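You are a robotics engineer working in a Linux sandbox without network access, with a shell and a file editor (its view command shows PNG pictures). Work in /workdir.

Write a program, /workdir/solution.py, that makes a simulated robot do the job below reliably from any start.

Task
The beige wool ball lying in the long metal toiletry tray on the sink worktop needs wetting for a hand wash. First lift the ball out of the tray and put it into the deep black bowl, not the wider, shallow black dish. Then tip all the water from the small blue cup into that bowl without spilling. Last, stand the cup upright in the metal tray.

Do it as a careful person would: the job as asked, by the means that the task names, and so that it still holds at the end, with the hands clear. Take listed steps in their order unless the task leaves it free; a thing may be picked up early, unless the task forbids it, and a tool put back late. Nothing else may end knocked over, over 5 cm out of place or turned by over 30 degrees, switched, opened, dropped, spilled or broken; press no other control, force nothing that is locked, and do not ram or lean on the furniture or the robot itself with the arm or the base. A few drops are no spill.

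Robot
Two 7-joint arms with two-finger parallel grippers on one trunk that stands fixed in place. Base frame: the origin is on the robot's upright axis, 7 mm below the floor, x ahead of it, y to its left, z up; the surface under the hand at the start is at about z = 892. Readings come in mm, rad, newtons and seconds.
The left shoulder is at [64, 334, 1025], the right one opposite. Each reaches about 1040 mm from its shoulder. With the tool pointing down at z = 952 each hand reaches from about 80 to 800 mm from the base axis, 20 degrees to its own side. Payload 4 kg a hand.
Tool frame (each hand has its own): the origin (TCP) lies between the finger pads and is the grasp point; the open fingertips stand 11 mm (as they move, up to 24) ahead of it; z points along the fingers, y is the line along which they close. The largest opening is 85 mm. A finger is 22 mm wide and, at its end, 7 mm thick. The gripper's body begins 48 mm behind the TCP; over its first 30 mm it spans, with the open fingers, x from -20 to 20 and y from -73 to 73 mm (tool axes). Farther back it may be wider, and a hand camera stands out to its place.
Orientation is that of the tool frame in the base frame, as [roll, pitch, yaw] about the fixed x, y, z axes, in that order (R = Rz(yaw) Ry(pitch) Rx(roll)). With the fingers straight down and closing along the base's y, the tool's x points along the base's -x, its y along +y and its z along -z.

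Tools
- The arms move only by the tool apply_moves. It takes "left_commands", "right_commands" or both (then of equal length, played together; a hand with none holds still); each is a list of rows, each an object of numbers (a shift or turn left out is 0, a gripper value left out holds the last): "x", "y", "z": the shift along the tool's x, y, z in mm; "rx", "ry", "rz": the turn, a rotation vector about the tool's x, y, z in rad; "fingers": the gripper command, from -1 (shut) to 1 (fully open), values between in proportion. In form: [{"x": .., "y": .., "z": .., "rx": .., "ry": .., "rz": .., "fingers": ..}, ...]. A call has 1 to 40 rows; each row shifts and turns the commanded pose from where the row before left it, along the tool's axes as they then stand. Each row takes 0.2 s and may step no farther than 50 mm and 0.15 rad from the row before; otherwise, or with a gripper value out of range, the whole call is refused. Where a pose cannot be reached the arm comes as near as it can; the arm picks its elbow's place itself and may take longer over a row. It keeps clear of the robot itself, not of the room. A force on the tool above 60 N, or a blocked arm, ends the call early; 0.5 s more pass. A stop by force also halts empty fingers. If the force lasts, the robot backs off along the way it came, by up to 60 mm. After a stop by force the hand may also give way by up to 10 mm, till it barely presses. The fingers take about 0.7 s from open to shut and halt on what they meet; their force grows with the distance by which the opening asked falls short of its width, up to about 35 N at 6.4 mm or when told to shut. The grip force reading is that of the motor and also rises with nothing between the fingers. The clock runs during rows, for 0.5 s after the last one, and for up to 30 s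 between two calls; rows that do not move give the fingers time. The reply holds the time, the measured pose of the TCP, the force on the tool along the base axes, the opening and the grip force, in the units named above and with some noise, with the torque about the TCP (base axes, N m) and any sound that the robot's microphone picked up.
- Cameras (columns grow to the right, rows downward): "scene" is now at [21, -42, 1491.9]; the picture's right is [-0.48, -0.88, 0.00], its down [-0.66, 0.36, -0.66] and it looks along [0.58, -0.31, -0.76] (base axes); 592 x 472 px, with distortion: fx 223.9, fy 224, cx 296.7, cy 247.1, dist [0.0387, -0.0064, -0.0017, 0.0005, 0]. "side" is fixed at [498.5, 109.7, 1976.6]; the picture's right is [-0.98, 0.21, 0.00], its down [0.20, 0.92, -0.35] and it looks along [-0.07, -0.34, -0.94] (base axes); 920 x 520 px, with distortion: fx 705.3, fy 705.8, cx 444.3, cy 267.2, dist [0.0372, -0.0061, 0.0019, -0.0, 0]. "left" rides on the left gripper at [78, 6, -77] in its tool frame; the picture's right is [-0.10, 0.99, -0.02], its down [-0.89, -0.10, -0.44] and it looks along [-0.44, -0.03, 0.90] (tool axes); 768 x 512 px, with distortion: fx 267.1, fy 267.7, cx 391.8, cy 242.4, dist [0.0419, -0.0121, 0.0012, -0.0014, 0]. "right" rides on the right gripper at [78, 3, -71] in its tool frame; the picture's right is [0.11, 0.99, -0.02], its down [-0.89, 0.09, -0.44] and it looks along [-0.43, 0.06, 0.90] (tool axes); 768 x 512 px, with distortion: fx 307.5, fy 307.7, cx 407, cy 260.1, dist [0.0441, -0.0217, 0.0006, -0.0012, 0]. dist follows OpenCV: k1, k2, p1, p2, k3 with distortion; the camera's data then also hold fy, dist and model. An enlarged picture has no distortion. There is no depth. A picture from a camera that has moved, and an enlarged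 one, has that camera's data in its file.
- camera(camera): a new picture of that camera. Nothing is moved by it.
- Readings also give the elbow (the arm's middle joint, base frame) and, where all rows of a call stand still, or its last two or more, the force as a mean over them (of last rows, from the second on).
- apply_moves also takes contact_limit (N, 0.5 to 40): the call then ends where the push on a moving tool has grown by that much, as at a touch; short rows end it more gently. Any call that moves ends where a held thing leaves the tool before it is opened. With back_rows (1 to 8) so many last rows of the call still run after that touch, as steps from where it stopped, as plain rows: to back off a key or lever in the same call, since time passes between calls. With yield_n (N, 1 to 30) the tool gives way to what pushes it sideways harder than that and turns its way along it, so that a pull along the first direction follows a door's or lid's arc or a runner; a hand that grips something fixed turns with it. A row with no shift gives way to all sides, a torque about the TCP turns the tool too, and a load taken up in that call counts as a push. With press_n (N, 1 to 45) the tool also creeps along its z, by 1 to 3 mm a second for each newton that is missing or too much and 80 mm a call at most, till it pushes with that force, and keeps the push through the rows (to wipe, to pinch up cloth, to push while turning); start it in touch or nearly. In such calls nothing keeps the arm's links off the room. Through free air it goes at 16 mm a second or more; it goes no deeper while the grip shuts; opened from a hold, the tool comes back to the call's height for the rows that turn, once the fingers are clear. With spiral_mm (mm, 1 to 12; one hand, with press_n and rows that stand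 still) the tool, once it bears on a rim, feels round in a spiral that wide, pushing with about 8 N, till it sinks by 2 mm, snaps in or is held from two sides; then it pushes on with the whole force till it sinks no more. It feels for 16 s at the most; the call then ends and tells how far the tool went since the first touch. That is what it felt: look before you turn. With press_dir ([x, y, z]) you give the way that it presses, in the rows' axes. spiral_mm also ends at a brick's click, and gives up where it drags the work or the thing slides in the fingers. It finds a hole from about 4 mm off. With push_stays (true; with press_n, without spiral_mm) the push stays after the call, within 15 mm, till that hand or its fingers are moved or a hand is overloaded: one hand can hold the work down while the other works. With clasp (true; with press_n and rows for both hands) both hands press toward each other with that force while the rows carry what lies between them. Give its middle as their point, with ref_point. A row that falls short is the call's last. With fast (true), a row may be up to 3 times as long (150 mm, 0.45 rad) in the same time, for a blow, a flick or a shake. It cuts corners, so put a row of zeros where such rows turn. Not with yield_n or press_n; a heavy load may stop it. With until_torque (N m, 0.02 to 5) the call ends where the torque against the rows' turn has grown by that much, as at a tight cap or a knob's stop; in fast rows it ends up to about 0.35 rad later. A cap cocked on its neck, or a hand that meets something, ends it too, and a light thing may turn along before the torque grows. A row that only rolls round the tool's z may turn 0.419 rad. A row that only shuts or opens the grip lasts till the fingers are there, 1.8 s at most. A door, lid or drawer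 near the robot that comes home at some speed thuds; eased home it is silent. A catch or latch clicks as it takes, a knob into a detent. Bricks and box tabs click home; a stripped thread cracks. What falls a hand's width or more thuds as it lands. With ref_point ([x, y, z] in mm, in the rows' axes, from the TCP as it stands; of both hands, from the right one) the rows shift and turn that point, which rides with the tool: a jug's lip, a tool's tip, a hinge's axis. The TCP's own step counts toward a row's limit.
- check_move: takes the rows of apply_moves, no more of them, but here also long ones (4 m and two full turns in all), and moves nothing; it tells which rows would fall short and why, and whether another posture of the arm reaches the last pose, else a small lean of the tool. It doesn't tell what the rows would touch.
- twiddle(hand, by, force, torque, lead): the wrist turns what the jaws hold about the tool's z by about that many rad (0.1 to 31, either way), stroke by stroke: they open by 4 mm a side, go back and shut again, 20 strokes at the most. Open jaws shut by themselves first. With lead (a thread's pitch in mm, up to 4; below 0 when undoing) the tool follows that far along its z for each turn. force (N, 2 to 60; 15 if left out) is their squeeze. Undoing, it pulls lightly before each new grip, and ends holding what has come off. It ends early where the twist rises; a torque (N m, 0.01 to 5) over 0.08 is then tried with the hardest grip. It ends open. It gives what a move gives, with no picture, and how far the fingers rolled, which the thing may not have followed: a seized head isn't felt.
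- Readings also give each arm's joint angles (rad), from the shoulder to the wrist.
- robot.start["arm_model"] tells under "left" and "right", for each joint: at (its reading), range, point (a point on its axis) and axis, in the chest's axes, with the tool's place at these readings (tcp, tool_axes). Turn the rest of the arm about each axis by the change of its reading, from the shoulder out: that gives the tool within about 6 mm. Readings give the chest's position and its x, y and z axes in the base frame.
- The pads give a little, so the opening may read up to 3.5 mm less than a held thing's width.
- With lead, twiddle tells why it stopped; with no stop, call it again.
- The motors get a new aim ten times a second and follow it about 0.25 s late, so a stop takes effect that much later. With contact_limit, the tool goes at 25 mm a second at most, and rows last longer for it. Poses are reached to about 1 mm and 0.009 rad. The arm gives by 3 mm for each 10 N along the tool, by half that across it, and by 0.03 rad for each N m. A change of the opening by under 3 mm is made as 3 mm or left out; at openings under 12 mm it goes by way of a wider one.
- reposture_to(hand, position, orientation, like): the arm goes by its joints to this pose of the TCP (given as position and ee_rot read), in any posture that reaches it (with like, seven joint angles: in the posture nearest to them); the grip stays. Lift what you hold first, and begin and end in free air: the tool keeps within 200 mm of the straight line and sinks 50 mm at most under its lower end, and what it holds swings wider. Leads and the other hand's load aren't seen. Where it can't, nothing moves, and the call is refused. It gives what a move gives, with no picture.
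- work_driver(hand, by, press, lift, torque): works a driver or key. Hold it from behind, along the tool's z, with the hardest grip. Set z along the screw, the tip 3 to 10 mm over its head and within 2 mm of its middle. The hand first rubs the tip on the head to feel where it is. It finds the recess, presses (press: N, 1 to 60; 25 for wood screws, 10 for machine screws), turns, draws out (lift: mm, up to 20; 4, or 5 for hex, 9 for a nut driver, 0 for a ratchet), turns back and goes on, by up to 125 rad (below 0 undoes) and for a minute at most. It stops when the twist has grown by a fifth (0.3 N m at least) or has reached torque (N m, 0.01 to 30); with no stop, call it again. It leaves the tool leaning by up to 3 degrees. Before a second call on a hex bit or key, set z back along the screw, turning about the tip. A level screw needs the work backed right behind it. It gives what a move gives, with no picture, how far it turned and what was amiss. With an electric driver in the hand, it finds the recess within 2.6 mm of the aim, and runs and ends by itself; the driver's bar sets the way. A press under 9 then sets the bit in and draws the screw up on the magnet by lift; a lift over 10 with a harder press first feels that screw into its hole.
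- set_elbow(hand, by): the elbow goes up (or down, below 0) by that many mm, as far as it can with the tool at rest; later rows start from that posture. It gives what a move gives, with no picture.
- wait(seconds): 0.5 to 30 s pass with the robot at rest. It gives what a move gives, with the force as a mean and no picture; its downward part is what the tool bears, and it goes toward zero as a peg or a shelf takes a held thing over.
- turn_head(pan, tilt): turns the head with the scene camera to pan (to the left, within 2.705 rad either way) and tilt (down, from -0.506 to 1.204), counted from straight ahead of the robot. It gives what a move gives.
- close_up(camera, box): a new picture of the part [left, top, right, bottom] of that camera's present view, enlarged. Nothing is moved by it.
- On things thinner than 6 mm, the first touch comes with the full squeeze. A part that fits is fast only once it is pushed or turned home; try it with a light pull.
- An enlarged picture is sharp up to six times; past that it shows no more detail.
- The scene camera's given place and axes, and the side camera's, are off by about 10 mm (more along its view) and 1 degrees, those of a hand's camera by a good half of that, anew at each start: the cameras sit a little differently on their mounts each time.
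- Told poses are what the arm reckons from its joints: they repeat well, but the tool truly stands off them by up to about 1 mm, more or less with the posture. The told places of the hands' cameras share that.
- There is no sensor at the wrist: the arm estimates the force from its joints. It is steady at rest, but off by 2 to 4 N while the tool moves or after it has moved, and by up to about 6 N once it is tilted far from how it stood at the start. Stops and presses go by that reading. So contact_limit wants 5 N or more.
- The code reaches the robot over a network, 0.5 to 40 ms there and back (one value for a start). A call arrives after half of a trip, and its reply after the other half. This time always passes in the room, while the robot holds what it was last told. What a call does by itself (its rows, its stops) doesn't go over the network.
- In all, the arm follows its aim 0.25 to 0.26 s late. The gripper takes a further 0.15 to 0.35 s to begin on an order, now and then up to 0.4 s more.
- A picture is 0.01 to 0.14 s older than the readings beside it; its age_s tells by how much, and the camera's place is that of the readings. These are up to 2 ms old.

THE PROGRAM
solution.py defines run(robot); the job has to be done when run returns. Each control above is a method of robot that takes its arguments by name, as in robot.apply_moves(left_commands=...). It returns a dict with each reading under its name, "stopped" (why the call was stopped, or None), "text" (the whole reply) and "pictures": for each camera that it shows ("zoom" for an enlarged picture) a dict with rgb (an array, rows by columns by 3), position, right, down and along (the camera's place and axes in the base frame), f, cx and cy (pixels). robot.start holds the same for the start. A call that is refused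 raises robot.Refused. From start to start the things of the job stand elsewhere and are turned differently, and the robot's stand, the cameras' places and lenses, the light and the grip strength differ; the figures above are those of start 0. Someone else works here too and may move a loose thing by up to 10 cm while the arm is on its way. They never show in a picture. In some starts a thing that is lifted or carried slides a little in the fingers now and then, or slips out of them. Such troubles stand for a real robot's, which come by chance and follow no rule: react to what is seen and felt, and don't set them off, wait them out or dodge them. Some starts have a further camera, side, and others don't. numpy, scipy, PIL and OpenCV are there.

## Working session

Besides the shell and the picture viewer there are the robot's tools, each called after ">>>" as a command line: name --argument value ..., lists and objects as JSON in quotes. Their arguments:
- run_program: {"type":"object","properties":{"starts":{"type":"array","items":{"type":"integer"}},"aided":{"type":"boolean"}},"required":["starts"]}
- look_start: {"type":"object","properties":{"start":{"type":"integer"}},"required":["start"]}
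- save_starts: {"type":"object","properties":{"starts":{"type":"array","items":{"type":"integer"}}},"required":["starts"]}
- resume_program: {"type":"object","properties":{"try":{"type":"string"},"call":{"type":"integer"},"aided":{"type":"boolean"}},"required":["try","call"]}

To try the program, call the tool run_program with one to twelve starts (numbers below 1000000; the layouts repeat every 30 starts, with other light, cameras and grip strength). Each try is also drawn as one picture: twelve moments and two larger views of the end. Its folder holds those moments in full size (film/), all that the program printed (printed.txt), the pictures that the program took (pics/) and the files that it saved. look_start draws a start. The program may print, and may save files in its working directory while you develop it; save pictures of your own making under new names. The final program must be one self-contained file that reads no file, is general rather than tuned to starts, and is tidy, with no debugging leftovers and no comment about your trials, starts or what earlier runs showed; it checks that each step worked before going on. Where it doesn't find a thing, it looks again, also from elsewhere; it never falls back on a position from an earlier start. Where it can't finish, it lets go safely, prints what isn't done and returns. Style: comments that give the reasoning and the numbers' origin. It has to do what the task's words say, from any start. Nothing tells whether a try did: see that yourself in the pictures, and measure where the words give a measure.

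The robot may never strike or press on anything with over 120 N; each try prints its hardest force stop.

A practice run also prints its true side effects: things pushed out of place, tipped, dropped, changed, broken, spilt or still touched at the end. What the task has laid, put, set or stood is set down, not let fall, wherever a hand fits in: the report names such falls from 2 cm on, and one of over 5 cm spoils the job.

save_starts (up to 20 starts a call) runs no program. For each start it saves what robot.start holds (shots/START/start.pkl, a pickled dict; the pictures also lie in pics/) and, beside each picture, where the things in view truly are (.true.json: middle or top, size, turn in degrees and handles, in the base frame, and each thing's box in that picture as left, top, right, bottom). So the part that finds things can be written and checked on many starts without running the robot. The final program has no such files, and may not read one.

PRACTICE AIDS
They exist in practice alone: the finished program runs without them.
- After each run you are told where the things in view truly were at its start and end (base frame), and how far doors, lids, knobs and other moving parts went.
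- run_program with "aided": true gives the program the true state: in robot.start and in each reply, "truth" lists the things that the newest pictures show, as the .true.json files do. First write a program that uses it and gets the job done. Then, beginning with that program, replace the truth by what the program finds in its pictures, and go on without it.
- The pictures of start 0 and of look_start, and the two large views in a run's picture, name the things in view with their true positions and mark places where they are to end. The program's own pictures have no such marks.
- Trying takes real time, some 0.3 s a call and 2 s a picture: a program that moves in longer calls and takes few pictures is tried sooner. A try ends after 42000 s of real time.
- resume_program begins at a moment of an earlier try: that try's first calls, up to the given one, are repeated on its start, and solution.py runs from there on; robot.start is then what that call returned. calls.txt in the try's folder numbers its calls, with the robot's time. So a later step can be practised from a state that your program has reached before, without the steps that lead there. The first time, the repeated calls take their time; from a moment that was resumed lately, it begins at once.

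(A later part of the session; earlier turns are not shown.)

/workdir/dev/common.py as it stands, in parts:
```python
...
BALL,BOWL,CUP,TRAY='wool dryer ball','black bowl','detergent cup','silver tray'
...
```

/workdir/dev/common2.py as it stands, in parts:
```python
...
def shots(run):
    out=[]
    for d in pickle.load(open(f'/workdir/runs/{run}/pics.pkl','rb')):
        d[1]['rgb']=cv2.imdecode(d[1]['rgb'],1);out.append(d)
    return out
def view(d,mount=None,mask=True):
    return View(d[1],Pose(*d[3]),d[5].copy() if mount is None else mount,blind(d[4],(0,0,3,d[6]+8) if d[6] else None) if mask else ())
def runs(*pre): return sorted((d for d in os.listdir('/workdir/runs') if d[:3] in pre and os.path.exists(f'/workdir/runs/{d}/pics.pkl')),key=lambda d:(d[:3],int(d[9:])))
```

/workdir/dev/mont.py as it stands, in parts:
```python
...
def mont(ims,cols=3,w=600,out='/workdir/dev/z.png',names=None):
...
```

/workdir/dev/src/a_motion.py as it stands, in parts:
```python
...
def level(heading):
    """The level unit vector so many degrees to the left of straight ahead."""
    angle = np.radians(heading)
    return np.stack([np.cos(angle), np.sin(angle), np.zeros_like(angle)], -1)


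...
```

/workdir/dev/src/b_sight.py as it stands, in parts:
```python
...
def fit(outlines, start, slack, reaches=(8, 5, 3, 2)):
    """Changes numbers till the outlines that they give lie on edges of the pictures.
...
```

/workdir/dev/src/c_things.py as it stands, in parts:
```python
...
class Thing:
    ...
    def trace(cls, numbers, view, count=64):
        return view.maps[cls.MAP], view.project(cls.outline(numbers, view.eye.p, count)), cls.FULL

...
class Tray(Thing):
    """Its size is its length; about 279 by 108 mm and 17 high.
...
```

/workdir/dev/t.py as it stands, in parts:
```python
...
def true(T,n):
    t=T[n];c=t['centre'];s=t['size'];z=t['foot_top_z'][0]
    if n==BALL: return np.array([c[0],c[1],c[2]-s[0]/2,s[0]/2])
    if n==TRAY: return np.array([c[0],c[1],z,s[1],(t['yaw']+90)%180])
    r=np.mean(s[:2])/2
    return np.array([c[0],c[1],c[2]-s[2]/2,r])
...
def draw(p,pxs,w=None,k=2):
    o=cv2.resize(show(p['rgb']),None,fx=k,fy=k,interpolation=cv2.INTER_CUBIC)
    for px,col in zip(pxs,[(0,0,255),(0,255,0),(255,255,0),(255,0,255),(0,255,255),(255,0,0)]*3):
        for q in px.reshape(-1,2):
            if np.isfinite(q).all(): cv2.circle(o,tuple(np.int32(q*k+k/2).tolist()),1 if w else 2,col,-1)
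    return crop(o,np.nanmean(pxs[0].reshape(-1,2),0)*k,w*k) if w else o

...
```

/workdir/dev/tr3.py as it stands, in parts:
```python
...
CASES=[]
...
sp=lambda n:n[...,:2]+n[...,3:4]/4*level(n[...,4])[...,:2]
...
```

```bash
cd /workdir/dev && cat src/e_job.py | head -420
```

```text
# ---------------------------------------------------------------- the ways
# A way is a list of poses with a cost of its own. It begins at a stop from which the camera sees
# the thing that it leads to. Arm.choose takes the one that best keeps off the obstacles.

def head_distance(points):
    return norm(points - (0, -20, 1500)) - 70  # round the scene camera


def obstacles(scene, *things):
    """What the arm must keep off, these small things included, and the room wanted round each."""
    tray = scene.tray

    def toiletries(points):
        """The tray's right half, and the hair dryer's stand up to 190 mm in front of it."""
        return norm(np.maximum(0, (points - tray.foot) @ tray.axes - (-10, 190)))

    def wall(points):
        return (points - tray.foot) @ tray.axes[:, 1] + tray.WIDTH * tray.size / 2 + 15

    def trunk(points):
        return off_line(points, [(-60, 0, 700), (-60, 0, 1450)]) - 40

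    def cord(points):
        """It may hang right over the bowl. It gives to a brush, but must not get round a part."""
        return off_line(points, scene.cord) + 18  # a little less than the radius of such a part

    return ([(scene.bowl.distance, 8), (toiletries, 25), (wall, 15), (cord, 48), (trunk, 60),
             (head_distance, 40)]
            + [(lambda points, it=thing: norm(points - it.centre) - it.size, 25)
               for thing in things])


def route(start, stop):
    """To a stop: up first, then across on the side of the sink, where nothing stands."""
    middle, (_, y, z) = between(start, stop, 0.5), np.maximum(start.p, stop.p)
    return [Pose(at_height(start.p, z), start.R), Pose(np.array([middle.p[0], y, z]), middle.R)]


def ways_to_ball(scene):
    """From the front, since the wall and the hair dryer leave no room straight above the tray."""
    for heading, tilt in itertools.product(range(-90, 21, 10), range(30, 66, 5)):
        grasp = Pose(scene.ball.centre + 2 * UP, aim(heading, tilt))
        yield ((tilt - 40) / 30) ** 2, [shifted(grasp, 70, 70), shifted(grasp, 50, 15), grasp]


def ways_into_bowl(scene):
    """Steeply, to fit in, and to the edge of the flat floor, which leaves room for the cup."""
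    bowl, radius = scene.bowl, scene.ball.size
    for heading, tilt, side, roll in itertools.product(
            range(-120, -14, 15), (22, 30, 36), (-60, -30, 0, 30), (0, 20, 40)):
        # A roll takes the camera toward the wall, where the cord hangs higher.
        ahead, rolled = level(heading), turn(-np.radians(roll) * UP)
        R = aim(heading, tilt) @ rolled
        # The squeezed ball is 3 mm taller, and its middle lies 5 mm ahead of the TCP.
        spot = bowl.foot + 0.33 * bowl.size * level(heading + side)
        down = Pose(spot + (FLOOR + radius + 2) * UP - 5 * R[:, 2], R)
        # The hand comes in flatter than it ends, so that it ducks under the cord.
        stop = Pose(bowl.mouth + (radius + 30) * UP - bowl.size * ahead, aim(heading, 35))
        entry = Pose(bowl.mouth + 20 * (UP - level(heading - roll)), aim(heading, 42) @ rolled)
        # The cup is tipped toward the wall, so the ball is least in its way at the front right.
        cost = ((heading + side + 135) / 70) ** 2 + roll / 100
        yield cost, [stop, entry, shifted(down, 20, 5), down]


def ways_to_cup(scene):
    """Across the cup just under its rim, with the fingertips 9 mm above the worktop."""
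    for heading in range(-110, 1, 10):
        grasp = Pose(scene.cup.foot + 24 * UP - 4 * level(heading), aim(heading, CUP_TILT))
        yield 0, [shifted(grasp, 40, 110), shifted(grasp, 25, 30), grasp]


def ways_to_pour(scene, hold):
    """Over the rim, down into the bowl and round; `hold` is the cup's foot in the tool frame."""
    bowl = scene.bowl
    for heading in range(-105, -14, 15):
        # From 60 mm before the rim the camera sees the bowl past the cup, which is 30 mm above it.
        stop = Pose(bowl.mouth + 55 * UP - (bowl.size + 60) * level(heading), aim(heading, CUP_TILT))
        for cost, poses in tippings(scene, hold, heading):
            over = at_height(poses[0].p, max(stop.p[2], poses[0].p[2] + 5)) - 25 * level(heading)
            yield cost, [stop, Pose(over, stop.R)] + poses


def tippings(scene, hold, heading):
    """For the better spots in the bowl: a cost, and poses that tip the cup there by 120 degrees.

    The cup turns about its own middle, while the hand keeps its heading, so that the wrist does
    most of the work by rolling. At each angle the cup is as low as bowl and ball allow, since
    water splashes the more the farther it falls.
    """
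    cup, bowl, ball = scene.cup, scene.bowl, scene.ball
    upright, toward = aim(heading, CUP_TILT), level(heading + 25)
    turns = turn(np.cross(UP, toward) * np.radians(np.arange(0, 121, 5))[:, None]) @ upright
    turns = turn(UP * np.radians(heading - heading_of(turns[:, :, 2].T))[:, None]) @ turns
    # Hand and cup as spheres with 6 mm to spare, in tool axes from the cup's middle.
    middle = hold + cup.height / 2 * UP @ upright
    lip = (cup.size * toward + cup.height / 2 * UP) @ upright
    hand = hand_spheres(2 * cup.size)
    rings = [(cup.size - 1) * circle(18) + side * (cup.height / 2 - 2) * UP for side in (-1, 1)]
    body = np.vstack([hand[:, :3] - middle, np.vstack(rings) @ upright])
    radii = np.r_[hand[:, 3], [2] * 36] + 6

    spots = np.vstack([at_height(bowl.foot, 0) + share * bowl.size * circle(12)
                       for share in (0.1, 0.2, 0.3, 0.4)])
    spheres = spots[:, None, None] + body @ turns.swapaxes(1, 2)  # by spot, angle and sphere
    out = norm((spheres - bowl.foot)[..., :2])
    inside_and_out = bowl.size * np.vstack([bowl.PROFILE, (1.6, 0.1)]).T
    ground = scene.top + np.interp(np.clip(bowl.size, out - radii, out + radii), *inside_and_out)
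    overlap = (radii + ball.size) ** 2 - norm((spheres - ball.centre)[..., :2]) ** 2
    on_ball = np.where(overlap > 0, ball.centre[2] + np.sqrt(np.abs(overlap)), 0)
    heights = (np.maximum(ground + radii, on_ball) - spheres[..., 2]).max(-1)
    middles = spots[:, None] + heights[..., None] * UP

    # The water runs out between 15 and 60 degrees. It should leave the lip low down, well inside
    # the rim and beside the ball, from which it would bounce.
    lips = middles + turns @ lip
    drop = lips[:, 4:12, 2].mean(1) - bowl.mouth[2]
    inside = (bowl.size - norm((lips[:, 3:] - bowl.foot)[..., :2])).min(1)
    beside = (norm((lips[:, 3:13] - ball.centre)[..., :2]) - ball.size).min(1)
    costs = drop / 10 + (np.maximum(0, 35 - inside) ** 2 + np.maximum(0, 15 - beside) ** 2) / 100
    for spot in np.argsort(costs)[:12]:
        INFO[tuple(middles[spot, 0] - turns[0] @ middle)] = np.round([drop[spot], inside[spot], beside[spot]])  #DEV
        yield costs[spot], [Pose(p - R @ middle, R) for p, R in zip(middles[spot], turns)]


def ways_into_tray(scene, hold):
    """To the middle of the free half, where the fingers fit between its end and the toiletries."""
    tray = scene.tray
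    spot = tray.foot + tray.size / 4 * tray.axes[:, 0] + FLOOR * UP
    for heading in range(-40, 21, 5):
        R = aim(heading, CUP_TILT)
        down = Pose(spot - R @ hold, R)
        # From 240 mm before the spot the camera sees the tray past the cup.
        stop = Pose(at_height(spot, scene.bowl.mouth[2] + 60) - 240 * level(heading), R)
        yield 0, [stop, shifted(down, 80, 70), shifted(down, up=35), down]


# ---------------------------------------------------------------- the job

# Places for the hand from which its camera overlooks the worktop, 200 mm or more above it and on
# the sink's side of the cord: x, y, z, heading and tilt.
LOOKOUTS = [Pose(np.array(place, float), aim(heading, tilt)) for *place, heading, tilt in (
    (330, -140, 1230, -30, 38), (420, -120, 1210, -65, 33),  # down at the worktop's front
    (440, -150, 1220, -50, 72), (570, -30, 1190, -54, 72),  # across at the cord
    (540, 20, 1190, -45, 47),  # with the bright sink behind both fingers
    (600, -80, 1200, -10, 48))]  # toward the wall


class Job:
    """The steps, all done by the right hand. Each checks its result and can be begun again."""

    def __init__(self, robot):
        self.robot, self.arm, self.scene = robot, Arm(robot, "right", robot.start), Scene()
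        self.troubles = Trouble, robot.Refused
        self.attempt = 0  # at the present step
        # The thing in the hand, the pose at which it was taken, and its foot in the tool frame.
        self.load = self.home = self.hold = None
        self.looks_of_cup = []  # its bareness at each look while it was held

    def insist(self, step):
        """Tries a step till it has worked, six times at most; tells whether it did."""
        for self.attempt in range(6):
            try:
                step()
                return True
            except self.troubles as trouble:
                print(f"Trouble: {trouble}")
                self.let_go()
        return False

    # ------------------------------------------------------------ the steps

    def get_ready(self):
        """The left hand makes room. The right one starts by the cord: it draws back, then aside."""
        def shift(arm, place, roll, pace):
            ways = [(abs(angle) / 2, [Pose(np.array(place, float), arm.pose.R @ turn(angle * UP))])
                    for angle in np.linspace(-roll, roll, 5)]  # rolls keep the wrist off its end
            arm.follow(arm.choose(ways, [(head_distance, 40)]), pace)

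        x, y, z = self.arm.pose.p
        shift(Arm(self.robot, "left", self.arm.reply), (330, 400, 1220), 1.2, 40)
        shift(self.arm, (min(x, 320), y, max(z, 1210)), 0.5, 20)
        shift(self.arm, (350, -130, 1220), 1.2, 40)
        self.arm.reposture(LOOKOUTS[0])

    def survey(self):
        self.scene.take_in(self.look_round())

    def move_ball(self):
        arm, scene, ball, bowl = self.arm, self.scene, self.scene.ball, self.scene.bowl
        self.find_again(ball, bowl)
        if bowl.holds(ball):
            return
        self.pick_up(ball, lambda: ways_to_ball(scene), squeeze=18)  # about 4 N on the soft wool
        arm.follow([shifted(self.home, 70, 70)], 25)
        stop, entry, above, down = self.approach(bowl, lambda: ways_into_bowl(scene))
        arm.follow([stop, entry, above], 20)
        arm.follow([down], 10, touch=7)
        if arm.pose.p[2] > down.p[2] + 15:
            raise Trouble("the ball didn't get down to the bowl's floor")
        self.release([above, entry, stop])
        view = self.look()
        scene.track(bowl, [view])
        scene.track(ball, [view])
        if not bowl.holds(ball):
            raise Trouble("the ball isn't in the bowl")

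    def pour(self):
        arm, scene, cup, bowl = self.arm, self.scene, self.scene.cup, self.scene.bowl
        self.find_again(cup, bowl)
        self.pick_up(cup, lambda: ways_to_cup(scene), CUP_SQUEEZE)
        self.need_firm_hold()
        stop, over, *poses = self.approach(bowl, lambda: ways_to_pour(scene, self.hold), GENTLE, 0)
        dev("   drop inside beside", INFO[tuple(poses[0].p)])  #DEV
        self.need_firm_hold()
        arm.follow([stop, over, poses[0]], GENTLE)
        try:
            arm.follow(poses[1:], 45)  # in one brisk turn, so that nothing dribbles down the cup
            arm.rows([{}] * 3)  # for the last drops
        finally:  # the hand fits out of the bowl only the way it came, also after a stop
            reached = np.argmin([span(arm.pose, pose) for pose in poses])
            arm.follow([shifted(pose, up=15) for pose in poses[reached::-1]] + [over, stop], 48)
        self.check_hold()
        if self.looks_of_cup[-1] < min(self.looks_of_cup) + 0.35:
            raise Trouble("there is still water in the cup")

    def stand_cup(self):
        arm, scene, cup, tray = self.arm, self.scene, self.scene.cup, self.scene.tray
        if not self.load:
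            self.find_again(cup, tray)
            if tray.holds(cup):
                return
            self.pick_up(cup, lambda: ways_to_cup(scene), CUP_SQUEEZE)
        arm.raise_elbow()
        _, near, above, down = self.approach(tray, lambda: ways_into_tray(scene, self.hold))
        arm.follow([near, above], 30)
        if not arm.follow([shifted(down, up=-15)], 5, touch=6):
            raise Trouble("the cup didn't meet the tray's floor")
        self.check_hold()
        if cup.foot[2] > scene.top + tray.height - 4:
            raise Trouble("the cup stopped above the tray's floor")
        self.release([shifted(arm.pose, 25, 30), near])
        scene.track(cup, [self.look()])  # its outline fits only if it stands upright
        if not tray.holds(cup):
            raise Trouble("the cup doesn't stand inside the tray")

    def step_back(self):
        self.arm.follow(route(self.arm.pose, LOOKOUTS[-1]) + LOOKOUTS[-1:])

    # ------------------------------------------------------------ looking

    def look(self, past_hand=True):
        picture = self.robot.camera(camera="right")["pictures"]["right"]
        blind = []
        if past_hand:
            blind = [sphere + (0, 0, 0, 5) for sphere in hand_spheres(self.arm.reading("width"))
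                     if sphere[2] > -90]  # the rest is behind the camera
            blind += [(0, 0, 3, self.load.size + 8)] if self.load else []
        return View(picture, self.arm.pose, self.scene.mount, blind)

    def look_round(self):
        """Views from all lookouts; the next attempts take them from a little elsewhere."""
        views, change = [], self.attempt % 3
        self.arm.raise_elbow()
        for place, R in LOOKOUTS:
            self.arm.follow([Pose(place + (20 * change, 0, 0), turn(0.15 * change * UP) @ R)])
            views.append(self.look())
        return views

    def find_again(self, thing, goal):
        """After a trouble: looks for the thing from here, or next for both from the lookouts."""
        if self.attempt == 1:
            self.scene.track(thing, [self.look()])
        elif self.attempt > 1:
            views = self.look_round()
            self.scene.track(goal, views)
            self.scene.track(thing, views, reach=500)

    def approach(self, thing, ways, pace=40, loose=LOOSE):
        """Goes to the best way's stop and looks for the thing, anew if it has been moved.

        Gives the way on from there, fitted to what it saw, with room to open by `loose` mm.
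        """
        arm, scene = self.arm, self.scene
        opening = 2 * self.load.size + loose if self.load else OPEN
        shunned = obstacles(scene, *([scene.cup] if thing is scene.ball else []))
        for _ in range(3):
            paths = [(cost, route(arm.pose, way[0]) + way) for cost, way in ways()]
            arm.follow(arm.choose(paths, shunned, opening)[:3], pace)
            if self.load:
                self.check_hold()
            scene.track(thing, [self.look()])
            onward = [(cost, way) for cost, way in ways() if span(arm.pose, way[0]) < 20]
            if onward:
                return arm.choose(onward, shunned, opening)
        raise Trouble(f"the {thing.NAME} doesn't stay in its place")

    # ------------------------------------------------------------ holding

    def pick_up(self, thing, ways, squeeze):
        """Grips the thing `squeeze` mm narrower than it is, and lifts it off its ground."""
        arm, scene = self.arm, self.scene
        arm.raise_elbow()
        _, near, grasp = self.approach(thing, ways)
        arm.follow([near])
        before = thing.foot
        scene.track(thing, [self.look()])
        scene.adjust()
        shift = thing.foot - before
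        if norm(shift) > 15:
            raise Trouble(f"the {thing.NAME} has moved")
        if arm.follow([Pose(pose.p + shift, pose.R) for pose in (near, grasp)], 10, touch=10):
            raise Trouble(f"the hand touched something on its way to the {thing.NAME}")
        arm.fingers(2 * thing.size - squeeze)
        scene.displace(thing, thing.foot)
        if thing is scene.cup:  # how large it looks while it still stands is the gauge for a slide
            thing.numbers = Cup.fitted([self.look(past_hand=False)], thing.numbers, (5, 5, 0, 2),
                                       reaches=NEAR_REACHES).checked().numbers
        self.load, self.home = thing, arm.pose
        self.hold = (thing.foot - self.home.p) @ self.home.R
        arm.follow([shifted(self.home, up=25)], 10)
        self.check_hold()

    def check_hold(self):
        """Feels that the load is there, and sees how the cup sits and what is in it."""
        pose, cup = self.arm.pose, self.scene.cup
        if not self.arm.grips:
            raise Trouble(f"the {self.load.NAME} isn't in the hand")
        if self.load is cup:
            view, expected = self.look(past_hand=False), pose.p + pose.R @ self.hold
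            cup.numbers = Cup.fitted([view], np.r_[expected, cup.size], (5, 5, 10, 0),
                                     reaches=NEAR_REACHES).checked(0.15).numbers
            dev("  in hand", (cup.foot - expected).round(1), "bare %.2f" % cup.bareness(view))  #DEV
            if norm(cup.foot - expected) > 3:  # it has slid; less is within the error
                self.hold = (cup.foot - pose.p) @ pose.R
            self.looks_of_cup.append(cup.bareness(view))
            cup.numbers[:3] = pose.p + pose.R @ self.hold

    def need_firm_hold(self):
        """The pads overlap the cup's wall by 19 mm; a full cup wants more than half of that."""
        if (self.home.p + self.home.R @ self.hold)[2] < self.scene.top - 8:
            raise Trouble("the cup has slid down in the fingers")

    def release(self, way_out):
        """Opens fully only outside, so that the fingers touch nothing beside the load."""
        if self.load:
            self.scene.displace(self.load, self.arm.pose.p + self.arm.pose.R @ self.hold)
            self.arm.fingers(2 * self.load.size + LOOSE)
            self.load = None
        self.arm.follow(way_out, 20)
        self.arm.fingers(OPEN)

    def let_go(self):
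        """After a trouble: sets what is still held down where it was taken, and backs off."""
        arm = self.arm
        if self.scene.cord is None:  # the hand has not come down yet
            return
        clear = self.scene.bowl.mouth[2] + 65  # at this height a load passes over the bowl
        if self.load and arm.grips:
            with suppress(*self.troubles):
                if norm((arm.pose.p - self.home.p)[:2]) > 10:
                    over = Pose(at_height(self.home.p, clear), self.home.R)
                    arm.follow(route(arm.pose, over) + [over, shifted(self.home, up=30)], GENTLE)
            with suppress(*self.troubles):
                arm.follow([Pose(at_height(arm.pose.p, self.home.p[2] - 2), arm.pose.R)], 4, 6)
        with suppress(*self.troubles):
            self.release([shifted(arm.pose, 25, 30),
                          shifted(arm.pose, 40, max(30, clear - 20 - arm.pose.p[2]))])


def run(robot):
    job = Job(robot)
    steps = [(job.get_ready, "bring the hand over the worktop"),
             (job.survey, "find the things"),
             (job.move_ball, "put the ball into the bowl"),
             (job.pour, "tip the water into the bowl"),
             (job.stand_cup, "stand the cup in the tray"),
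             (job.step_back, "take the hand away")]
    while steps and job.insist(steps[0][0]):
        steps.pop(0)
    print("Not done: " + ", ".join(name for _, name in steps) if steps else "The job is done.")
```

```bash
cd /workdir/dev && cat src/e_job.py | tail -n +421; cat src/z_dev.py; cat build.sh
```

```text
import pickle, sys, time, traceback
np.set_printoptions(precision=2,suppress=True,linewidth=200)
LOG=[];INFO={};PICS=[];TRUTH={}
NAMES=dict(ball='wool dryer ball',bowl='black bowl',cup='detergent cup',tray='silver tray')
def dev(*a): LOG.append(' '.join(map(str,a)))
_look,_run,_insist,_track,_letgo=Job.look,run,Job.insist,Scene.track,Job.let_go
class Spy:
    def __init__(s,r): s.r=r
    def __getattr__(s,n): return getattr(s.r,n)
    def camera(s,**k):
        s.last=s.r.camera(**k);TRUTH.update({t['name']:t for t in s.last.get('truth',[])});return s.last
def look(self,past_hand=True):
    v=_look(self,past_hand);arm=self.arm;p=dict(self.robot.last['pictures']['right']);p['rgb']=cv2.imencode('.png',p['rgb'])[1]
    names=[f.name for f in traceback.extract_stack()];tag='.'.join(names[len(names)-names[::-1].index('insist'):-1])
    PICS.append((tag,p,dict(TRUTH),tuple(arm.pose),float(arm.reading('width')),v.mount.copy(),self.load and self.load.size,{n:getattr(self.scene,n) and getattr(self.scene,n).numbers.copy() for n in NAMES}))
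    dev(len(PICS)-1,tag,arm.reply['time'],'w',arm.reading('width'),arm.reading('finger_force'),'F',arm.reading('contact_force'),'p',arm.pose.p.round())
    return v
def err(t):
    T=TRUTH.get(NAMES[t.NAME])
    return T and (t.centre-T['centre']).round(1)
def track(self,thing,*a,**k):
    _track(self,thing,*a,**k);LOG[-1]+=f' err {err(thing)}'
def insist(self,step):
    t=time.process_time();ok=_insist(self,step);S=self.scene
    dev('==',step.__name__,ok,'t',self.arm.reply['time'],'cpu %.1f'%(time.process_time()-t),'top',S.top)
    if step.__name__=="survey" and ok and PICS: dev('  ',*[f'{n} {t.numbers.round(1)} {t.score:.2f} {err(t)}' for n in NAMES for t in [getattr(S,n)]])
    return ok
def let_go(self): dev('TROUBLE',sys.exc_info()[1]);_letgo(self)
Job.look,Job.insist,Scene.track,Job.let_go=look,insist,track,let_go
def run(robot):
    try: _run(Spy(robot))
    finally:
        if PICS: pickle.dump(PICS,open('pics.pkl','wb'));open('log.txt','w').write('\n'.join(LOG)+'\n')
cd /workdir/dev/src
if [ "$1" = final ]; then cat a_motion.py b_sight.py c_things.py d_scene.py e_job.py | grep -v '#DEV' > /workdir/solution.py
else cat a_motion.py b_sight.py c_things.py d_scene.py e_job.py z_dev.py $@ > /workdir/solution.py; fi
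python3 -m py_compile /workdir/solution.py; rm -rf /workdir/__pycache__
```

```bash
cd /workdir/dev && cat common2.py; echo ------; cat tr1.py; echo ------; cat tr3.py; echo ------; cat tr4.py; echo ------; cat tr5.py; cat ed.py; ls /workdir/runs | tail -50 | tr '\n' ' '; nproc
```

```text
from t import *
def dev(*a): pass
def shots(run):
    out=[]
    for d in pickle.load(open(f'/workdir/runs/{run}/pics.pkl','rb')):
        d[1]['rgb']=cv2.imdecode(d[1]['rgb'],1);out.append(d)
    return out
def view(d,mount=None,mask=True):
    return View(d[1],Pose(*d[3]),d[5].copy() if mount is None else mount,blind(d[4],(0,0,3,d[6]+8) if d[6] else None) if mask else ())
def runs(*pre): return sorted((d for d in os.listdir('/workdir/runs') if d[:3] in pre and os.path.exists(f'/workdir/runs/{d}/pics.pkl')),key=lambda d:(d[:3],int(d[9:])))
------
from common2 import *
ims=[]
for run in runs('026'):
    D=shots(run);d=[d for d in D if d[0]=='stand_cup.approach'][0];v=view(d);n=d[7]['tray'];t=true(d[2],TRAY)
    st=Tray.fitted([v],n,(10,10,0,0,3))
    print(run,(n-t).round(1),(st.numbers-t).round(1),d[2][TRAY]['size'],Thing.edges.__func__(Tray,t[None],v,5)[0].round(1))
    ims.append(draw(d[1],[Tray.trace(q,v)[1] for q in (st.numbers,t)],w=300,k=3))
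mont(ims[:6],2,900)
------
from common2 import *
CASES=[]
for run in runs('023','024','025'):
    D=shots(run)
    for d in [D[5]]+[d for d in D if d[0]=='stand_cup.approach']:
        t=true(d[2],TRAY)
        if d is D[5]:
            m=pickle.load(open('cords.pkl','rb'))[run][0] if len(D)==6 else D[6][5]
            v=view(d,m);x,y,_=d[2][BALL]['centre'];L=t[3]-3;G=grid(around(x, 50), around(y - L / 4, 60), t[2], L, range(65, 116, 5));sl=(10,10,0,5,3)
        else:
            v=view(d);x,y,z,*sh=d[7]['tray'];sl=(10,10,0,0,3);G=grid(around(x,120),around(y,120),z,*sh)
        CASES.append((run,d is D[5],d,v,t,G,sl))
sp=lambda n:n[...,:2]+n[...,3:4]/4*level(n[...,4])[...,:2]
def test(c):
    run,sv,d,v,t,G,sl=c
    b=Tray.find([v],G,sl);s,f=Tray.last
    Tray.find([v],G[norm(sp(G)-sp(t))>30],sl);s2,f2=Tray.last
    far=norm(sp(f)-sp(t))>15;S=np.r_[s,s2];F=np.r_[f,f2];FAR=norm(sp(F)-sp(t))>15
    return max(s*~far),max(S*FAR),norm(sp(b.numbers)-sp(t)),b.numbers,F[np.argmax(S*FAR)]
if __name__=='__main__':
    ims=[]
    for c in CASES:
        if c[1] and c[0][9:] in ('43','44','93','65','75','12'):
            r=test(c);v=c[3];ims.append(draw(c[2][1],[Tray.trace(q,v)[1] for q in (r[3],c[4],r[4])],w=330))
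    mont(ims,3,640)
    for sv in (True,False):
        E=np.array([Thing.edges.__func__(Tray,c[4][None],c[3],7)[0] for c in CASES if c[1]==sv])
        for q in (10,50,90): print(np.nanpercentile(E,q,0).round(1))
------
from tr3 import *
def mk(k,b):
    def e(cls,c,view,blur):
        e=Thing.edges.__func__(cls,c,view,b)
        return np.minimum(e, np.sort(np.nan_to_num(e[:, -6:]))[:, [-k]])
    return classmethod(e)
for k,b,full in ((2,7,.3),(3,7,.3),(4,7,.3),(3,7,.5),(4,7,.5),(3,5,.5),(4,5,.5),(3,9,.5),(3,7,.65)):
    Tray.edges=mk(k,b);Tray.FULL=full
    r=np.array([test(c)[:3] for c in CASES]);sv=np.array([c[1] for c in CASES])
    print(k,b,full,*['true %.2f false %.2f gap %.2f err %.0f/%.1f |'%(q[:,0].min(),q[:,1].max(),(q[:,0]-q[:,1]).min(),q[:,2].max(),q[:,2].mean()) for q in (r[sv],r[~sv])],r[~sv,:2].T.round(2).tolist())
------
from common2 import *
C=pickle.load(open('cords.pkl','rb'));CASES=[]
for run in runs('023','024','025'):
    D=shots(run);m=C[run][0] if len(D)==6 else D[6][5];T=D[5][2];t=true(T,TRAY);x,y,_=T[BALL]['centre'];L=t[3]-3
    CASES.append((run,[view(d,m) for d in D[:6]],t,grid(around(x, 50), around(y - L / 4, 60), t[2], L, range(65, 116, 5))))
sp=lambda n:n[...,:2]+n[...,3:4]/4*level(n[...,4])[...,:2];sl=(10,10,0,5,3)
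def test(c,n):
    run,V,t,G=c;V=V[-n:]
    b=Tray.find(V,G,sl);s,f=Tray.last
    Tray.find(V,G[norm(sp(G)-sp(t))>30],sl);s2,f2=Tray.last
    far=norm(sp(f)-sp(t))>15;S=np.r_[s,s2];F=np.r_[f,f2];FAR=norm(sp(F)-sp(t))>15
    return max(s*~far),max(S*FAR),norm(sp(b.numbers)-sp(t)),abs(b.numbers-t)[4]
def mk(k,b):
    def e(cls,c,view,blur):
        e=Thing.edges.__func__(cls,c,view,b)
        return np.minimum(e, np.sort(np.nan_to_num(e[:, -6:]))[:, [-k]])
    return classmethod(e)
for n in (1,2,4,6):
  for k,b,full in ((2,7,.3),(4,7,.5),(4,5,.5),(4,5,.4),(3,5,.4)):
    Tray.edges=mk(k,b);Tray.FULL=full
    q=np.array([test(c,n) for c in CASES])
    print(n,k,b,full,'true %.2f false %.2f gap %.2f err %.0f/%.1f ang %.1f/%.1f'%(q[:,0].min(),q[:,1].max(),(q[:,0]-q[:,1]).min(),q[:,2].max(),q[:,2].mean(),q[:,3].max(),q[:,3].mean()))
def sub(f,a,b):
    f=f if '.' in f else f'src/{f}.py'
    s=open(f).read();assert s.count(a)==1,(f,a,s.count(a));open(f,'w').write(s.replace(a,b))
def block(f,a,z,b):
    f=f if '.' in f else f'src/{f}.py'
    s=open(f).read();i=s.index(a);j=s.index(z,i);open(f,'w').write(s[:i]+b+s[j:])
020_start156 020_start158 020_start36 020_start38 020_start6 020_start66 020_start68 020_start8 020_start96 020_start98 022_start158 022_start30 022_start31 022_start32 022_start34 022_start35 022_start36 022_start37 022_start39 022_start40 022_start41 022_start63 023_start0 023_start6 024_start43 024_start44 024_start46 024_start47 024_start49 024_start61 024_start65 024_start70 024_start72 024_start75 024_start78 024_start93 025_start1 025_start10 025_start12 025_start18 025_start3 025_start6 026_start13 026_start15 026_start19 026_start2 026_start33 026_start36 026_start42 026_start8 2
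```

```bash
cd /workdir/dev && cat t.py; cat mont.py; cat > tr6.py <<'E'
from common2 import *
ims=[]
for run in runs('026')[:6]:
    D=shots(run);d=D[5];v=view(d,D[6][5]);t=true(d[2],TRAY)
    n=D[6][7]['tray']
    print(run,(n-t).round(1),[(i,q[0]) for i,q in enumerate(D)] if run.endswith('t2') else '')
    ims.append(draw(d[1],[Tray.trace(q,v)[1] for q in (n,t)],w=300,k=3))
mont(ims[:6],2,900)
E
python3 tr6.py
```

```text
from common import *
from mont import mont
import time,sys
def dev(*a): pass
exec(''.join(open(f'/workdir/dev/src/{n}.py').read() for n in ('a_motion','b_sight','c_things','d_scene')))
np.set_printoptions(precision=2,suppress=True,linewidth=220)
def true(T,n):
    t=T[n];c=t['centre'];s=t['size'];z=t['foot_top_z'][0]
    if n==BALL: return np.array([c[0],c[1],c[2]-s[0]/2,s[0]/2])
    if n==TRAY: return np.array([c[0],c[1],z,s[1],(t['yaw']+90)%180])
    r=np.mean(s[:2])/2
    return np.array([c[0],c[1],c[2]-s[2]/2,r])
def blind(w,held=None):
    h=hand_spheres(w);h=h[(h[:,2]>-90)]+[0,0,0,5]
    return list(h)+([held] if held is not None else [])
def draw(p,pxs,w=None,k=2):
    o=cv2.resize(show(p['rgb']),None,fx=k,fy=k,interpolation=cv2.INTER_CUBIC)
    for px,col in zip(pxs,[(0,0,255),(0,255,0),(255,255,0),(255,0,255),(0,255,255),(255,0,0)]*3):
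        for q in px.reshape(-1,2):
            if np.isfinite(q).all(): cv2.circle(o,tuple(np.int32(q*k+k/2).tolist()),1 if w else 2,col,-1)
    return crop(o,np.nanmean(pxs[0].reshape(-1,2),0)*k,w*k) if w else o

SURV=sorted((d for d in os.listdir('/workdir/runs') if d.startswith('022')),key=lambda d:int(d[9:]))
def rep(c,o,t):
    s,f=c.last;far=norm(f[:,:2]-t[:2])>25
    return f"{c.__name__} {(o.numbers-t).round(1) if o else None} {max(list(s[~far])+[0]):.2f}/{max(list(s[far])+[0]):.2f}"
import sys,cv2,glob,numpy as np,os
def mont(ims,cols=3,w=600,out='/workdir/dev/z.png',names=None):
    h=int(w*2/3);o=[]
    for k,im in enumerate(ims):
        f=min(w/im.shape[1],h/im.shape[0]);r=cv2.resize(im,None,fx=f,fy=f,interpolation=cv2.INTER_AREA if f<1 else cv2.INTER_CUBIC)[:h,:w]
        if r.ndim==2: r=np.dstack([r]*3)
        c=np.zeros((h,w,3),np.uint8);c[:r.shape[0],:r.shape[1]]=r
        if names: cv2.putText(c,str(names[k]),(5,18),0,0.55,(0,255,255),1)
        o.append(c)
    while len(o)%cols:o.append(np.zeros_like(o[0]))
    cv2.imwrite(out,np.vstack([np.hstack(o[k:k+cols]) for k in range(0,len(o),cols)]))
if __name__=='__main__':
    fs=sys.argv[3:]
    mont([cv2.imread(f) for f in fs],int(sys.argv[1]),int(sys.argv[2]),names=[f.split('/')[-3][4:]+' '+os.path.basename(f)[:-4] for f in fs])
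026_start2 [-7.4 -2.8 -2.2 -1.9 -7.1] [(0, 'survey.look_round'), (1, 'survey.look_round'), (2, 'survey.look_round'), (3, 'survey.look_round'), (4, 'survey.look_round'), (5, 'survey.look_round'), (6, 'move_ball.pick_up.approach'), (7, 'move_ball.pick_up'), (8, 'move_ball.approach'), (9, 'move_ball'), (10, 'pour.pick_up.approach'), (11, 'pour.pick_up'), (12, 'pour.pick_up'), (13, 'pour.pick_up.check_hold'), (14, 'pour.approach.check_hold'), (15, 'pour.approach'), (16, 'pour.check_hold'), (17, 'stand_cup.approach.check_hold'), (18, 'stand_cup.approach'), (19, 'stand_cup.check_hold'), (20, 'stand_cup')]
026_start8 [ 7.3 -1.2 -1.2 -0.   0.2] 
026_start13 [ 1.  -0.3 -1.7 -3.6 -0.4] 
026_start15 [ 2.7 -2.5 -2.5  0.6 -0.5] 
026_start19 [ 0.7 -0.3 -0.8 -2.9 -1.3] 
026_start33 [ 6.7 -1.   1.1 -1.9  0.5] 
```

View /workdir/dev/z.png

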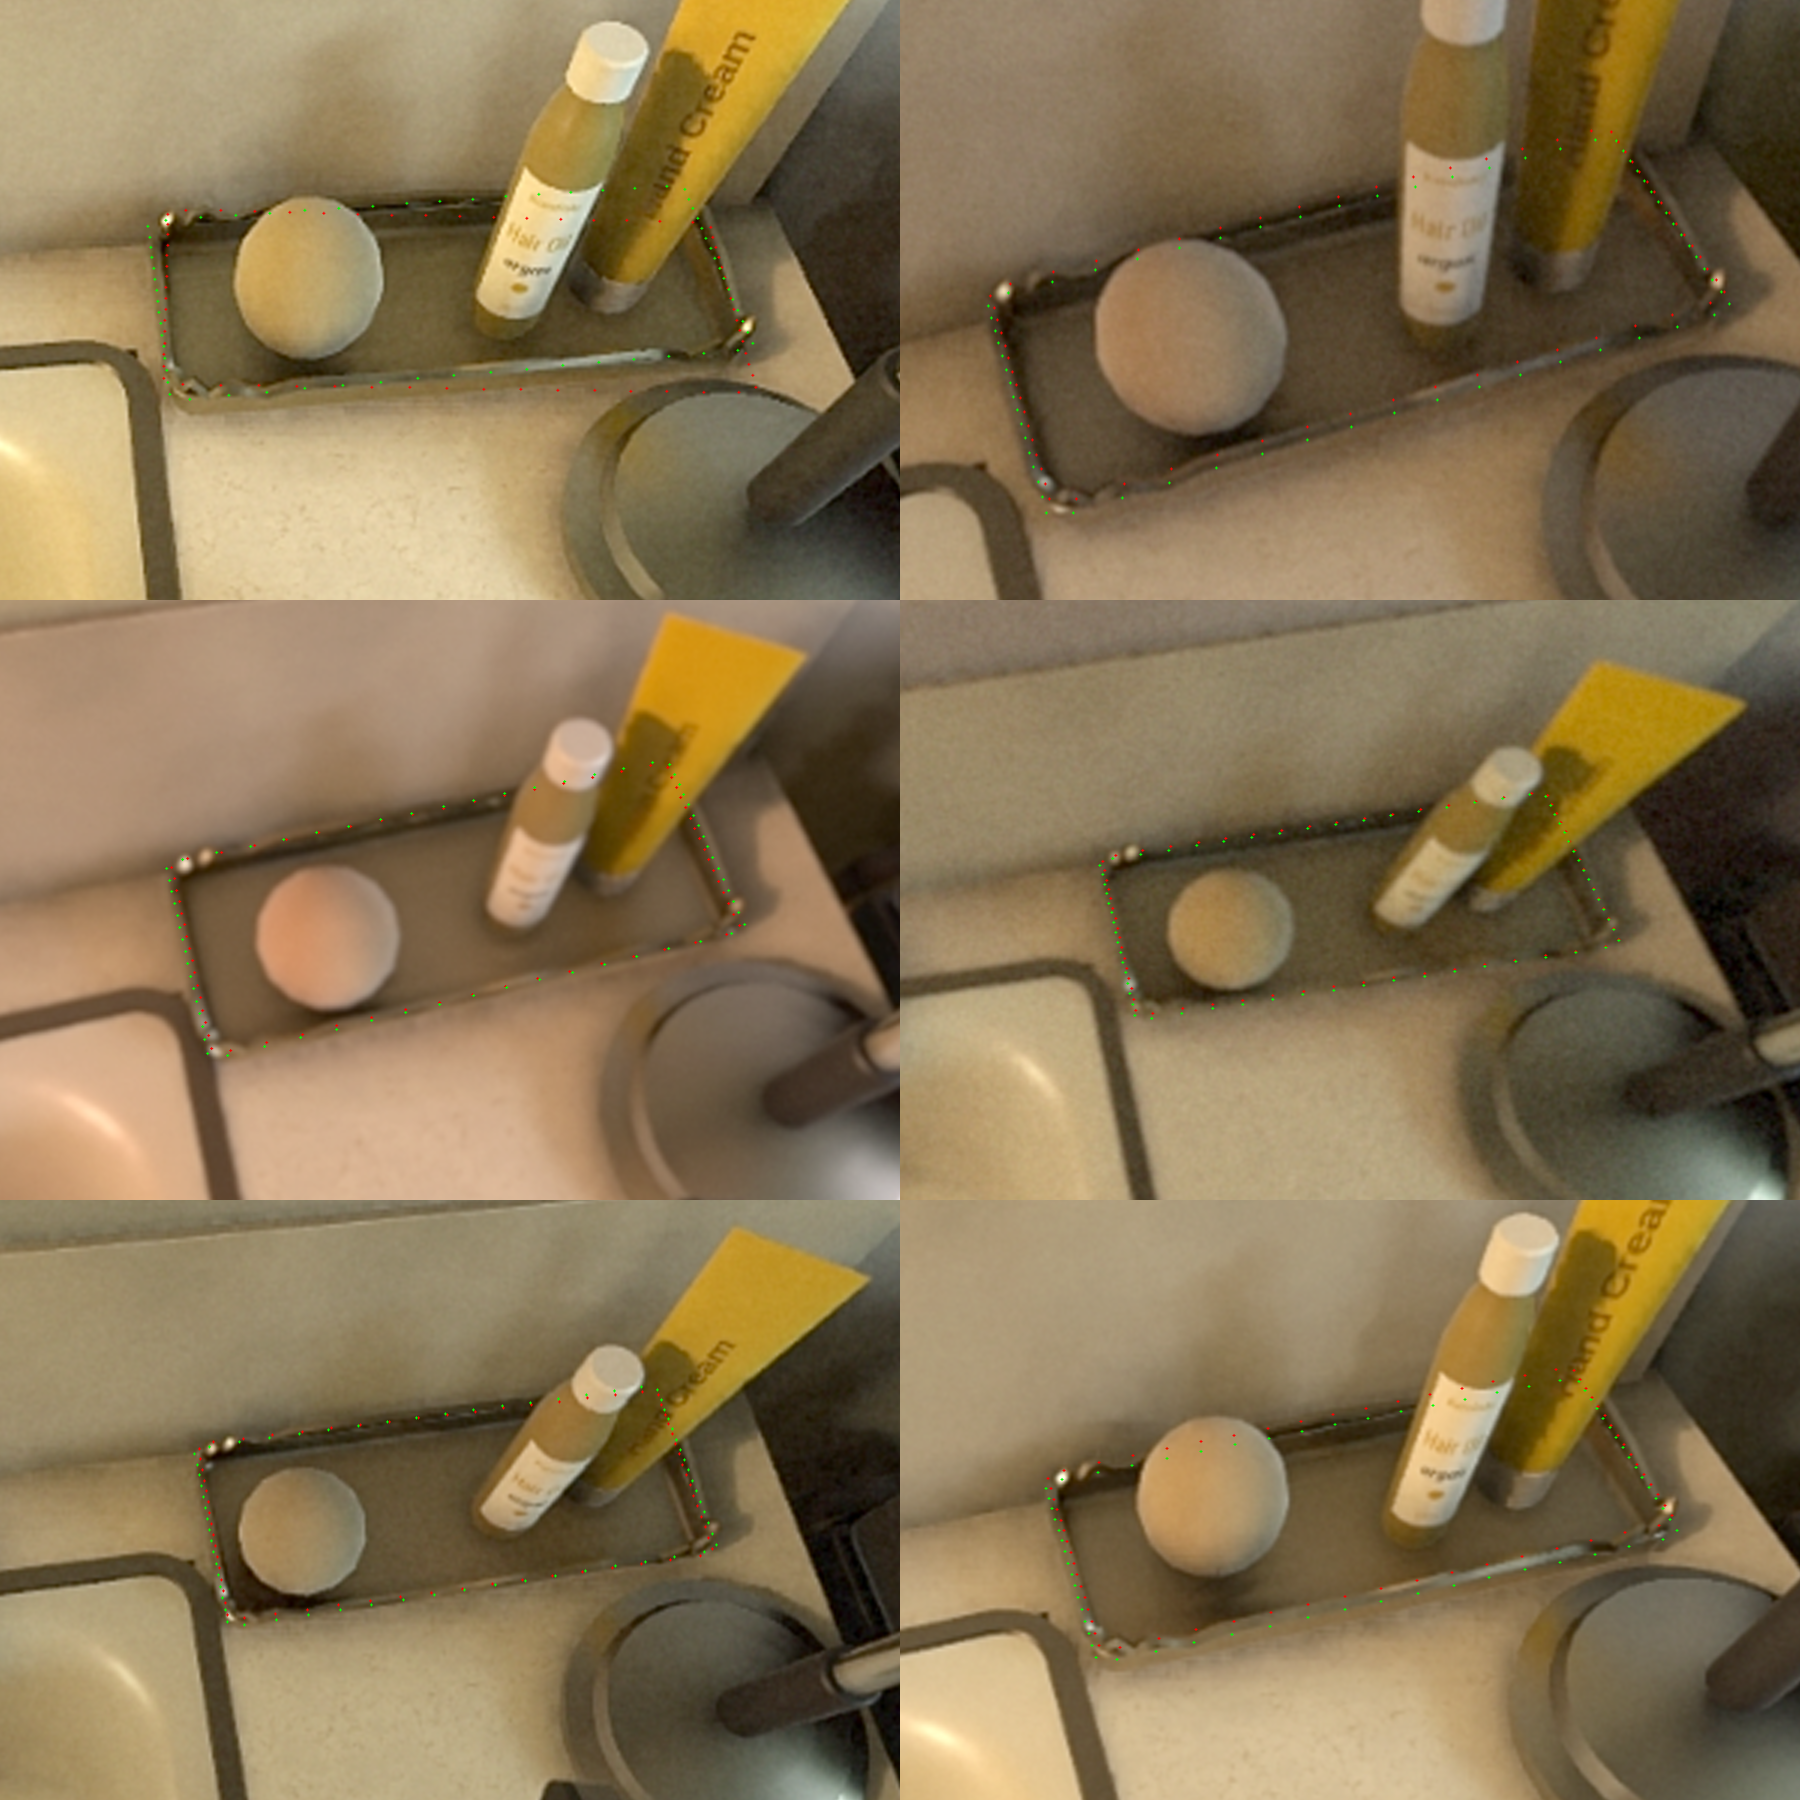

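```bash
cd /workdir/dev && sed -i "s/runs('023','024','025')/runs('023','024','025','026')/" tr3.py && cat > tr7.py <<'E'
from tr3 import *
from scipy.ndimage import grey_closing
for c in CASES:
    v=c[3];d=v.maps['dark']
    for k in (5,7,9,13):
        v.maps[f'c{k}']=cv2.morphologyEx(-v.whole,cv2.MORPH_CLOSE,np.ones((k,k)))+0*d
def mkfit(parts,reaches):
    def fitted(cls,views,start,slack):
        def o(n):
            out=[]
            for v in views:
                im,px,f=cls.trace(n,v);out+=[(im,px[a:b],f) for a,b in parts]
            return out
        return cls(fit(o,start,slack,reaches),views)
    return classmethod(fitted)
rng=np.random.default_rng(0)
sv=np.array([c[1] for c in CASES]);new=np.array([c[0][:3]=='026' for c in CASES])
OFF=rng.uniform(-1,1,(len(CASES),4,5))*(6,6,0,4,3)
if __name__=='__main__':
  for m in ('dark','c5','c9'):
    for parts in ([(0,64)],[(16,64)],[(16,24),(38,64)],[(38,64)],[(0,6),(16,24),(38,64)]):
        Tray.MAP=m;Tray.fitted=mkfit(parts,(8,5,3,2));E=[]
        for c,offs in zip(CASES,OFF):
            t=c[4];ax=level(t[4]+np.array([0,90]))[:,:2]
            e=[]
            for o in offs:
                s=t+o;s[2]=c[5][0,2]
                n=Tray.fitted([c[3]],s,c[6]).numbers;e.append(np.r_[ax@(sp(n)-sp(t)),(n-t)[4]])
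            E.append(e)
        E=np.array(E)
        print(m,parts,*[f'mean {q.mean(0).round(1)} sd {q.std(0).round(1)} max {abs(q).max(0).round(1)} |' for q in (E[sv].reshape(-1,3),E[~sv&new].reshape(-1,3))])
E
python3 tr7.py 2>&1 | grep -v Warn
```

```text
dark [(0, 64)] mean [-2.4 -3.6 -0.2] sd [1.3 3.5 0.7] max [ 5.1 10.5  1.9] | mean [-3.9 -5.   0.1] sd [0.9 1.3 0.9] max [5.1 7.6 1.8] |
dark [(16, 64)] mean [-2.4 -3.3  0.6] sd [1.4 3.5 1.4] max [ 6.4 13.   4.3] | mean [-3.8 -4.8 -0.1] sd [1.1 1.2 0.6] max [5.1 7.1 1.2] |
dark [(16, 24), (38, 64)] mean [-2.2 -3.3  1.1] sd [1.5 3.3 1.3] max [ 6.6 10.8  3.4] | mean [-3.7 -4.7  0.3] sd [0.9 1.2 0.7] max [5.1 7.6 2.8] |
dark [(38, 64)] mean [-3.  -2.1  1.6] sd [1.2 3.2 1.2] max [5.4 9.7 3.4] | mean [-3.8 -4.7  0.3] sd [1.  1.2 0.7] max [5.3 7.6 2.5] |
dark [(0, 6), (16, 24), (38, 64)] mean [-2.1 -3.9  0.7] sd [1.5 2.7 1.2] max [6.9 9.6 3. ] | mean [-3.7 -4.3  0.4] sd [0.9 1.4 1. ] max [5.1 7.7 3.6] |
c5 [(0, 64)] mean [-2.4 -3.4  0. ] sd [1.4 3.2 0.8] max [5.2 9.9 1.7] | mean [-3.6 -4.6  0.8] sd [1.4 1.2 0.8] max [4.8 8.1 2. ] |
c5 [(16, 64)] mean [-2.4 -3.2  0.7] sd [1.5 3.5 1.3] max [ 6.6 10.6  2.9] | mean [-3.7 -4.7  0. ] sd [1.3 1.1 0.5] max [5.  6.9 1.3] |
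c5 [(16, 24), (38, 64)] mean [-2.5 -3.   1.3] sd [1.9 3.6 1.4] max [ 7.7 10.2  4. ] | mean [-3.9 -4.7  0.2] sd [0.9 1.2 0.6] max [5.4 7.2 1.5] |
c5 [(38, 64)] mean [-3.1 -2.1  1.7] sd [1.2 3.1 1.2] max [5.6 9.7 3.7] | mean [-4.1 -4.7  0.4] sd [1.  1.2 0.6] max [5.8 7.3 1.5] |
c5 [(0, 6), (16, 24), (38, 64)] mean [-2.2 -3.6  1. ] sd [1.6 2.6 1. ] max [7.4 9.4 3.1] | mean [-3.8 -4.1  0.9] sd [1.  1.1 0.9] max [5.2 6.7 4. ] |
c9 [(0, 64)] mean [-2.2 -3.4  0. ] sd [1.4 2.9 0.8] max [5.  8.3 1.7] | mean [-3.4 -4.4  0.4] sd [1.7 1.1 0.8] max [4.7 6.6 2.3] |
c9 [(16, 64)] mean [-2.2 -3.4  0.7] sd [1.4 3.2 1.3] max [4.9 8.7 3.2] | mean [-3.3 -4.7 -0.1] sd [1.7 1.1 0.5] max [5.  7.1 1.1] |
c9 [(16, 24), (38, 64)] mean [-2.4 -3.   1.3] sd [1.7 3.5 1.4] max [7.7 9.  4.1] | mean [-3.5 -4.7  0.2] sd [1.7 1.1 0.5] max [5.3 7.1 1.2] |
c9 [(38, 64)] mean [-3.1 -1.9  1.8] sd [1.2 3.  1.3] max [5.5 8.6 4.3] | mean [-4.  -4.7  0.2] sd [1.  1.1 0.6] max [5.5 6.8 1.3] |
c9 [(0, 6), (16, 24), (38, 64)] mean [-2.1 -3.6  1. ] sd [1.5 2.5 1. ] max [6.8 8.3 3.7] | mean [-3.4 -4.2  0.6] sd [1.7 1.2 0.6] max [4.8 6.8 2.5] |
```

```bash
cd /workdir/dev && cat > tr8.py <<'E'
from tr7 import *
# calibrate apparent shape
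R=[]
for c in CASES:
    if c[1] or c[0][:3]!='026': continue
    s=[q for q in CASES if q[0]==c[0] and q[1]][0]
    V=[view(s[2],c[2][5]),c[3]];t=c[4]
    def o(n):
        Tray.WIDTH=n[1]/n[0];Tray.HEIGHT=n[2]/n[0]
        return [Tray.trace(np.r_[t[:2]+n[3:5],c[5][0,2],n[0],t[4]],v) for v in V]
    n=fit(o,np.array([t[3],.387*t[3],.062*t[3],0,0]),np.array([8,8,8,5,5]))
    R.append(np.r_[n[:3]/t[3],n[3:],c[5][0,2]-t[2],n[0]/c[2][7]['cup'][3]]);print(c[0],R[-1].round(3).tolist(),c[2][2][TRAY]['size'],c[2][2][TRAY]['foot_top_z'])
print(np.mean(R,0).round(3).tolist())
E
python3 tr8.py 2>&1 | grep -v Warn
```

```text
026_start2 [0.985, 0.376, 0.075, 1.411, -1.527, -2.218, 8.029] [115.0, 298.0, 18.0] [951.0, 969.0]
026_start8 [0.989, 0.398, 0.074, 0.884, -2.06, -1.186, 8.386] [117.0, 304.0, 19.0] [973.0, 992.0]
026_start13 [0.971, 0.37, 0.087, -1.813, 0.957, -1.682, 7.998] [108.0, 280.0, 17.0] [887.0, 904.0]
026_start15 [0.986, 0.39, 0.08, -0.384, -0.272, -2.541, 8.273] [105.0, 272.0, 17.0] [858.0, 875.0]
026_start19 [0.975, 0.375, 0.087, -1.737, 2.179, -0.771, 8.023] [105.0, 272.0, 17.0] [866.0, 883.0]
026_start33 [0.987, 0.375, 0.074, 0.958, -1.184, 1.141, 8.267] [115.0, 297.0, 18.0] [949.0, 968.0]
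026_start36 [0.988, 0.377, 0.072, 2.837, 0.322, -0.143, 8.171] [117.0, 304.0, 19.0] [974.0, 993.0]
026_start36 [0.985, 0.377, 0.072, 1.837, 0.379, 0.441, 8.148] [117.0, 304.0, 19.0] [974.0, 993.0]
026_start42 [0.984, 0.388, 0.071, 2.693, -1.383, 0.343, 8.376] [116.0, 300.0, 19.0] [945.0, 964.0]
[0.983, 0.381, 0.077, 0.743, -0.288, -0.735, 8.186]
```

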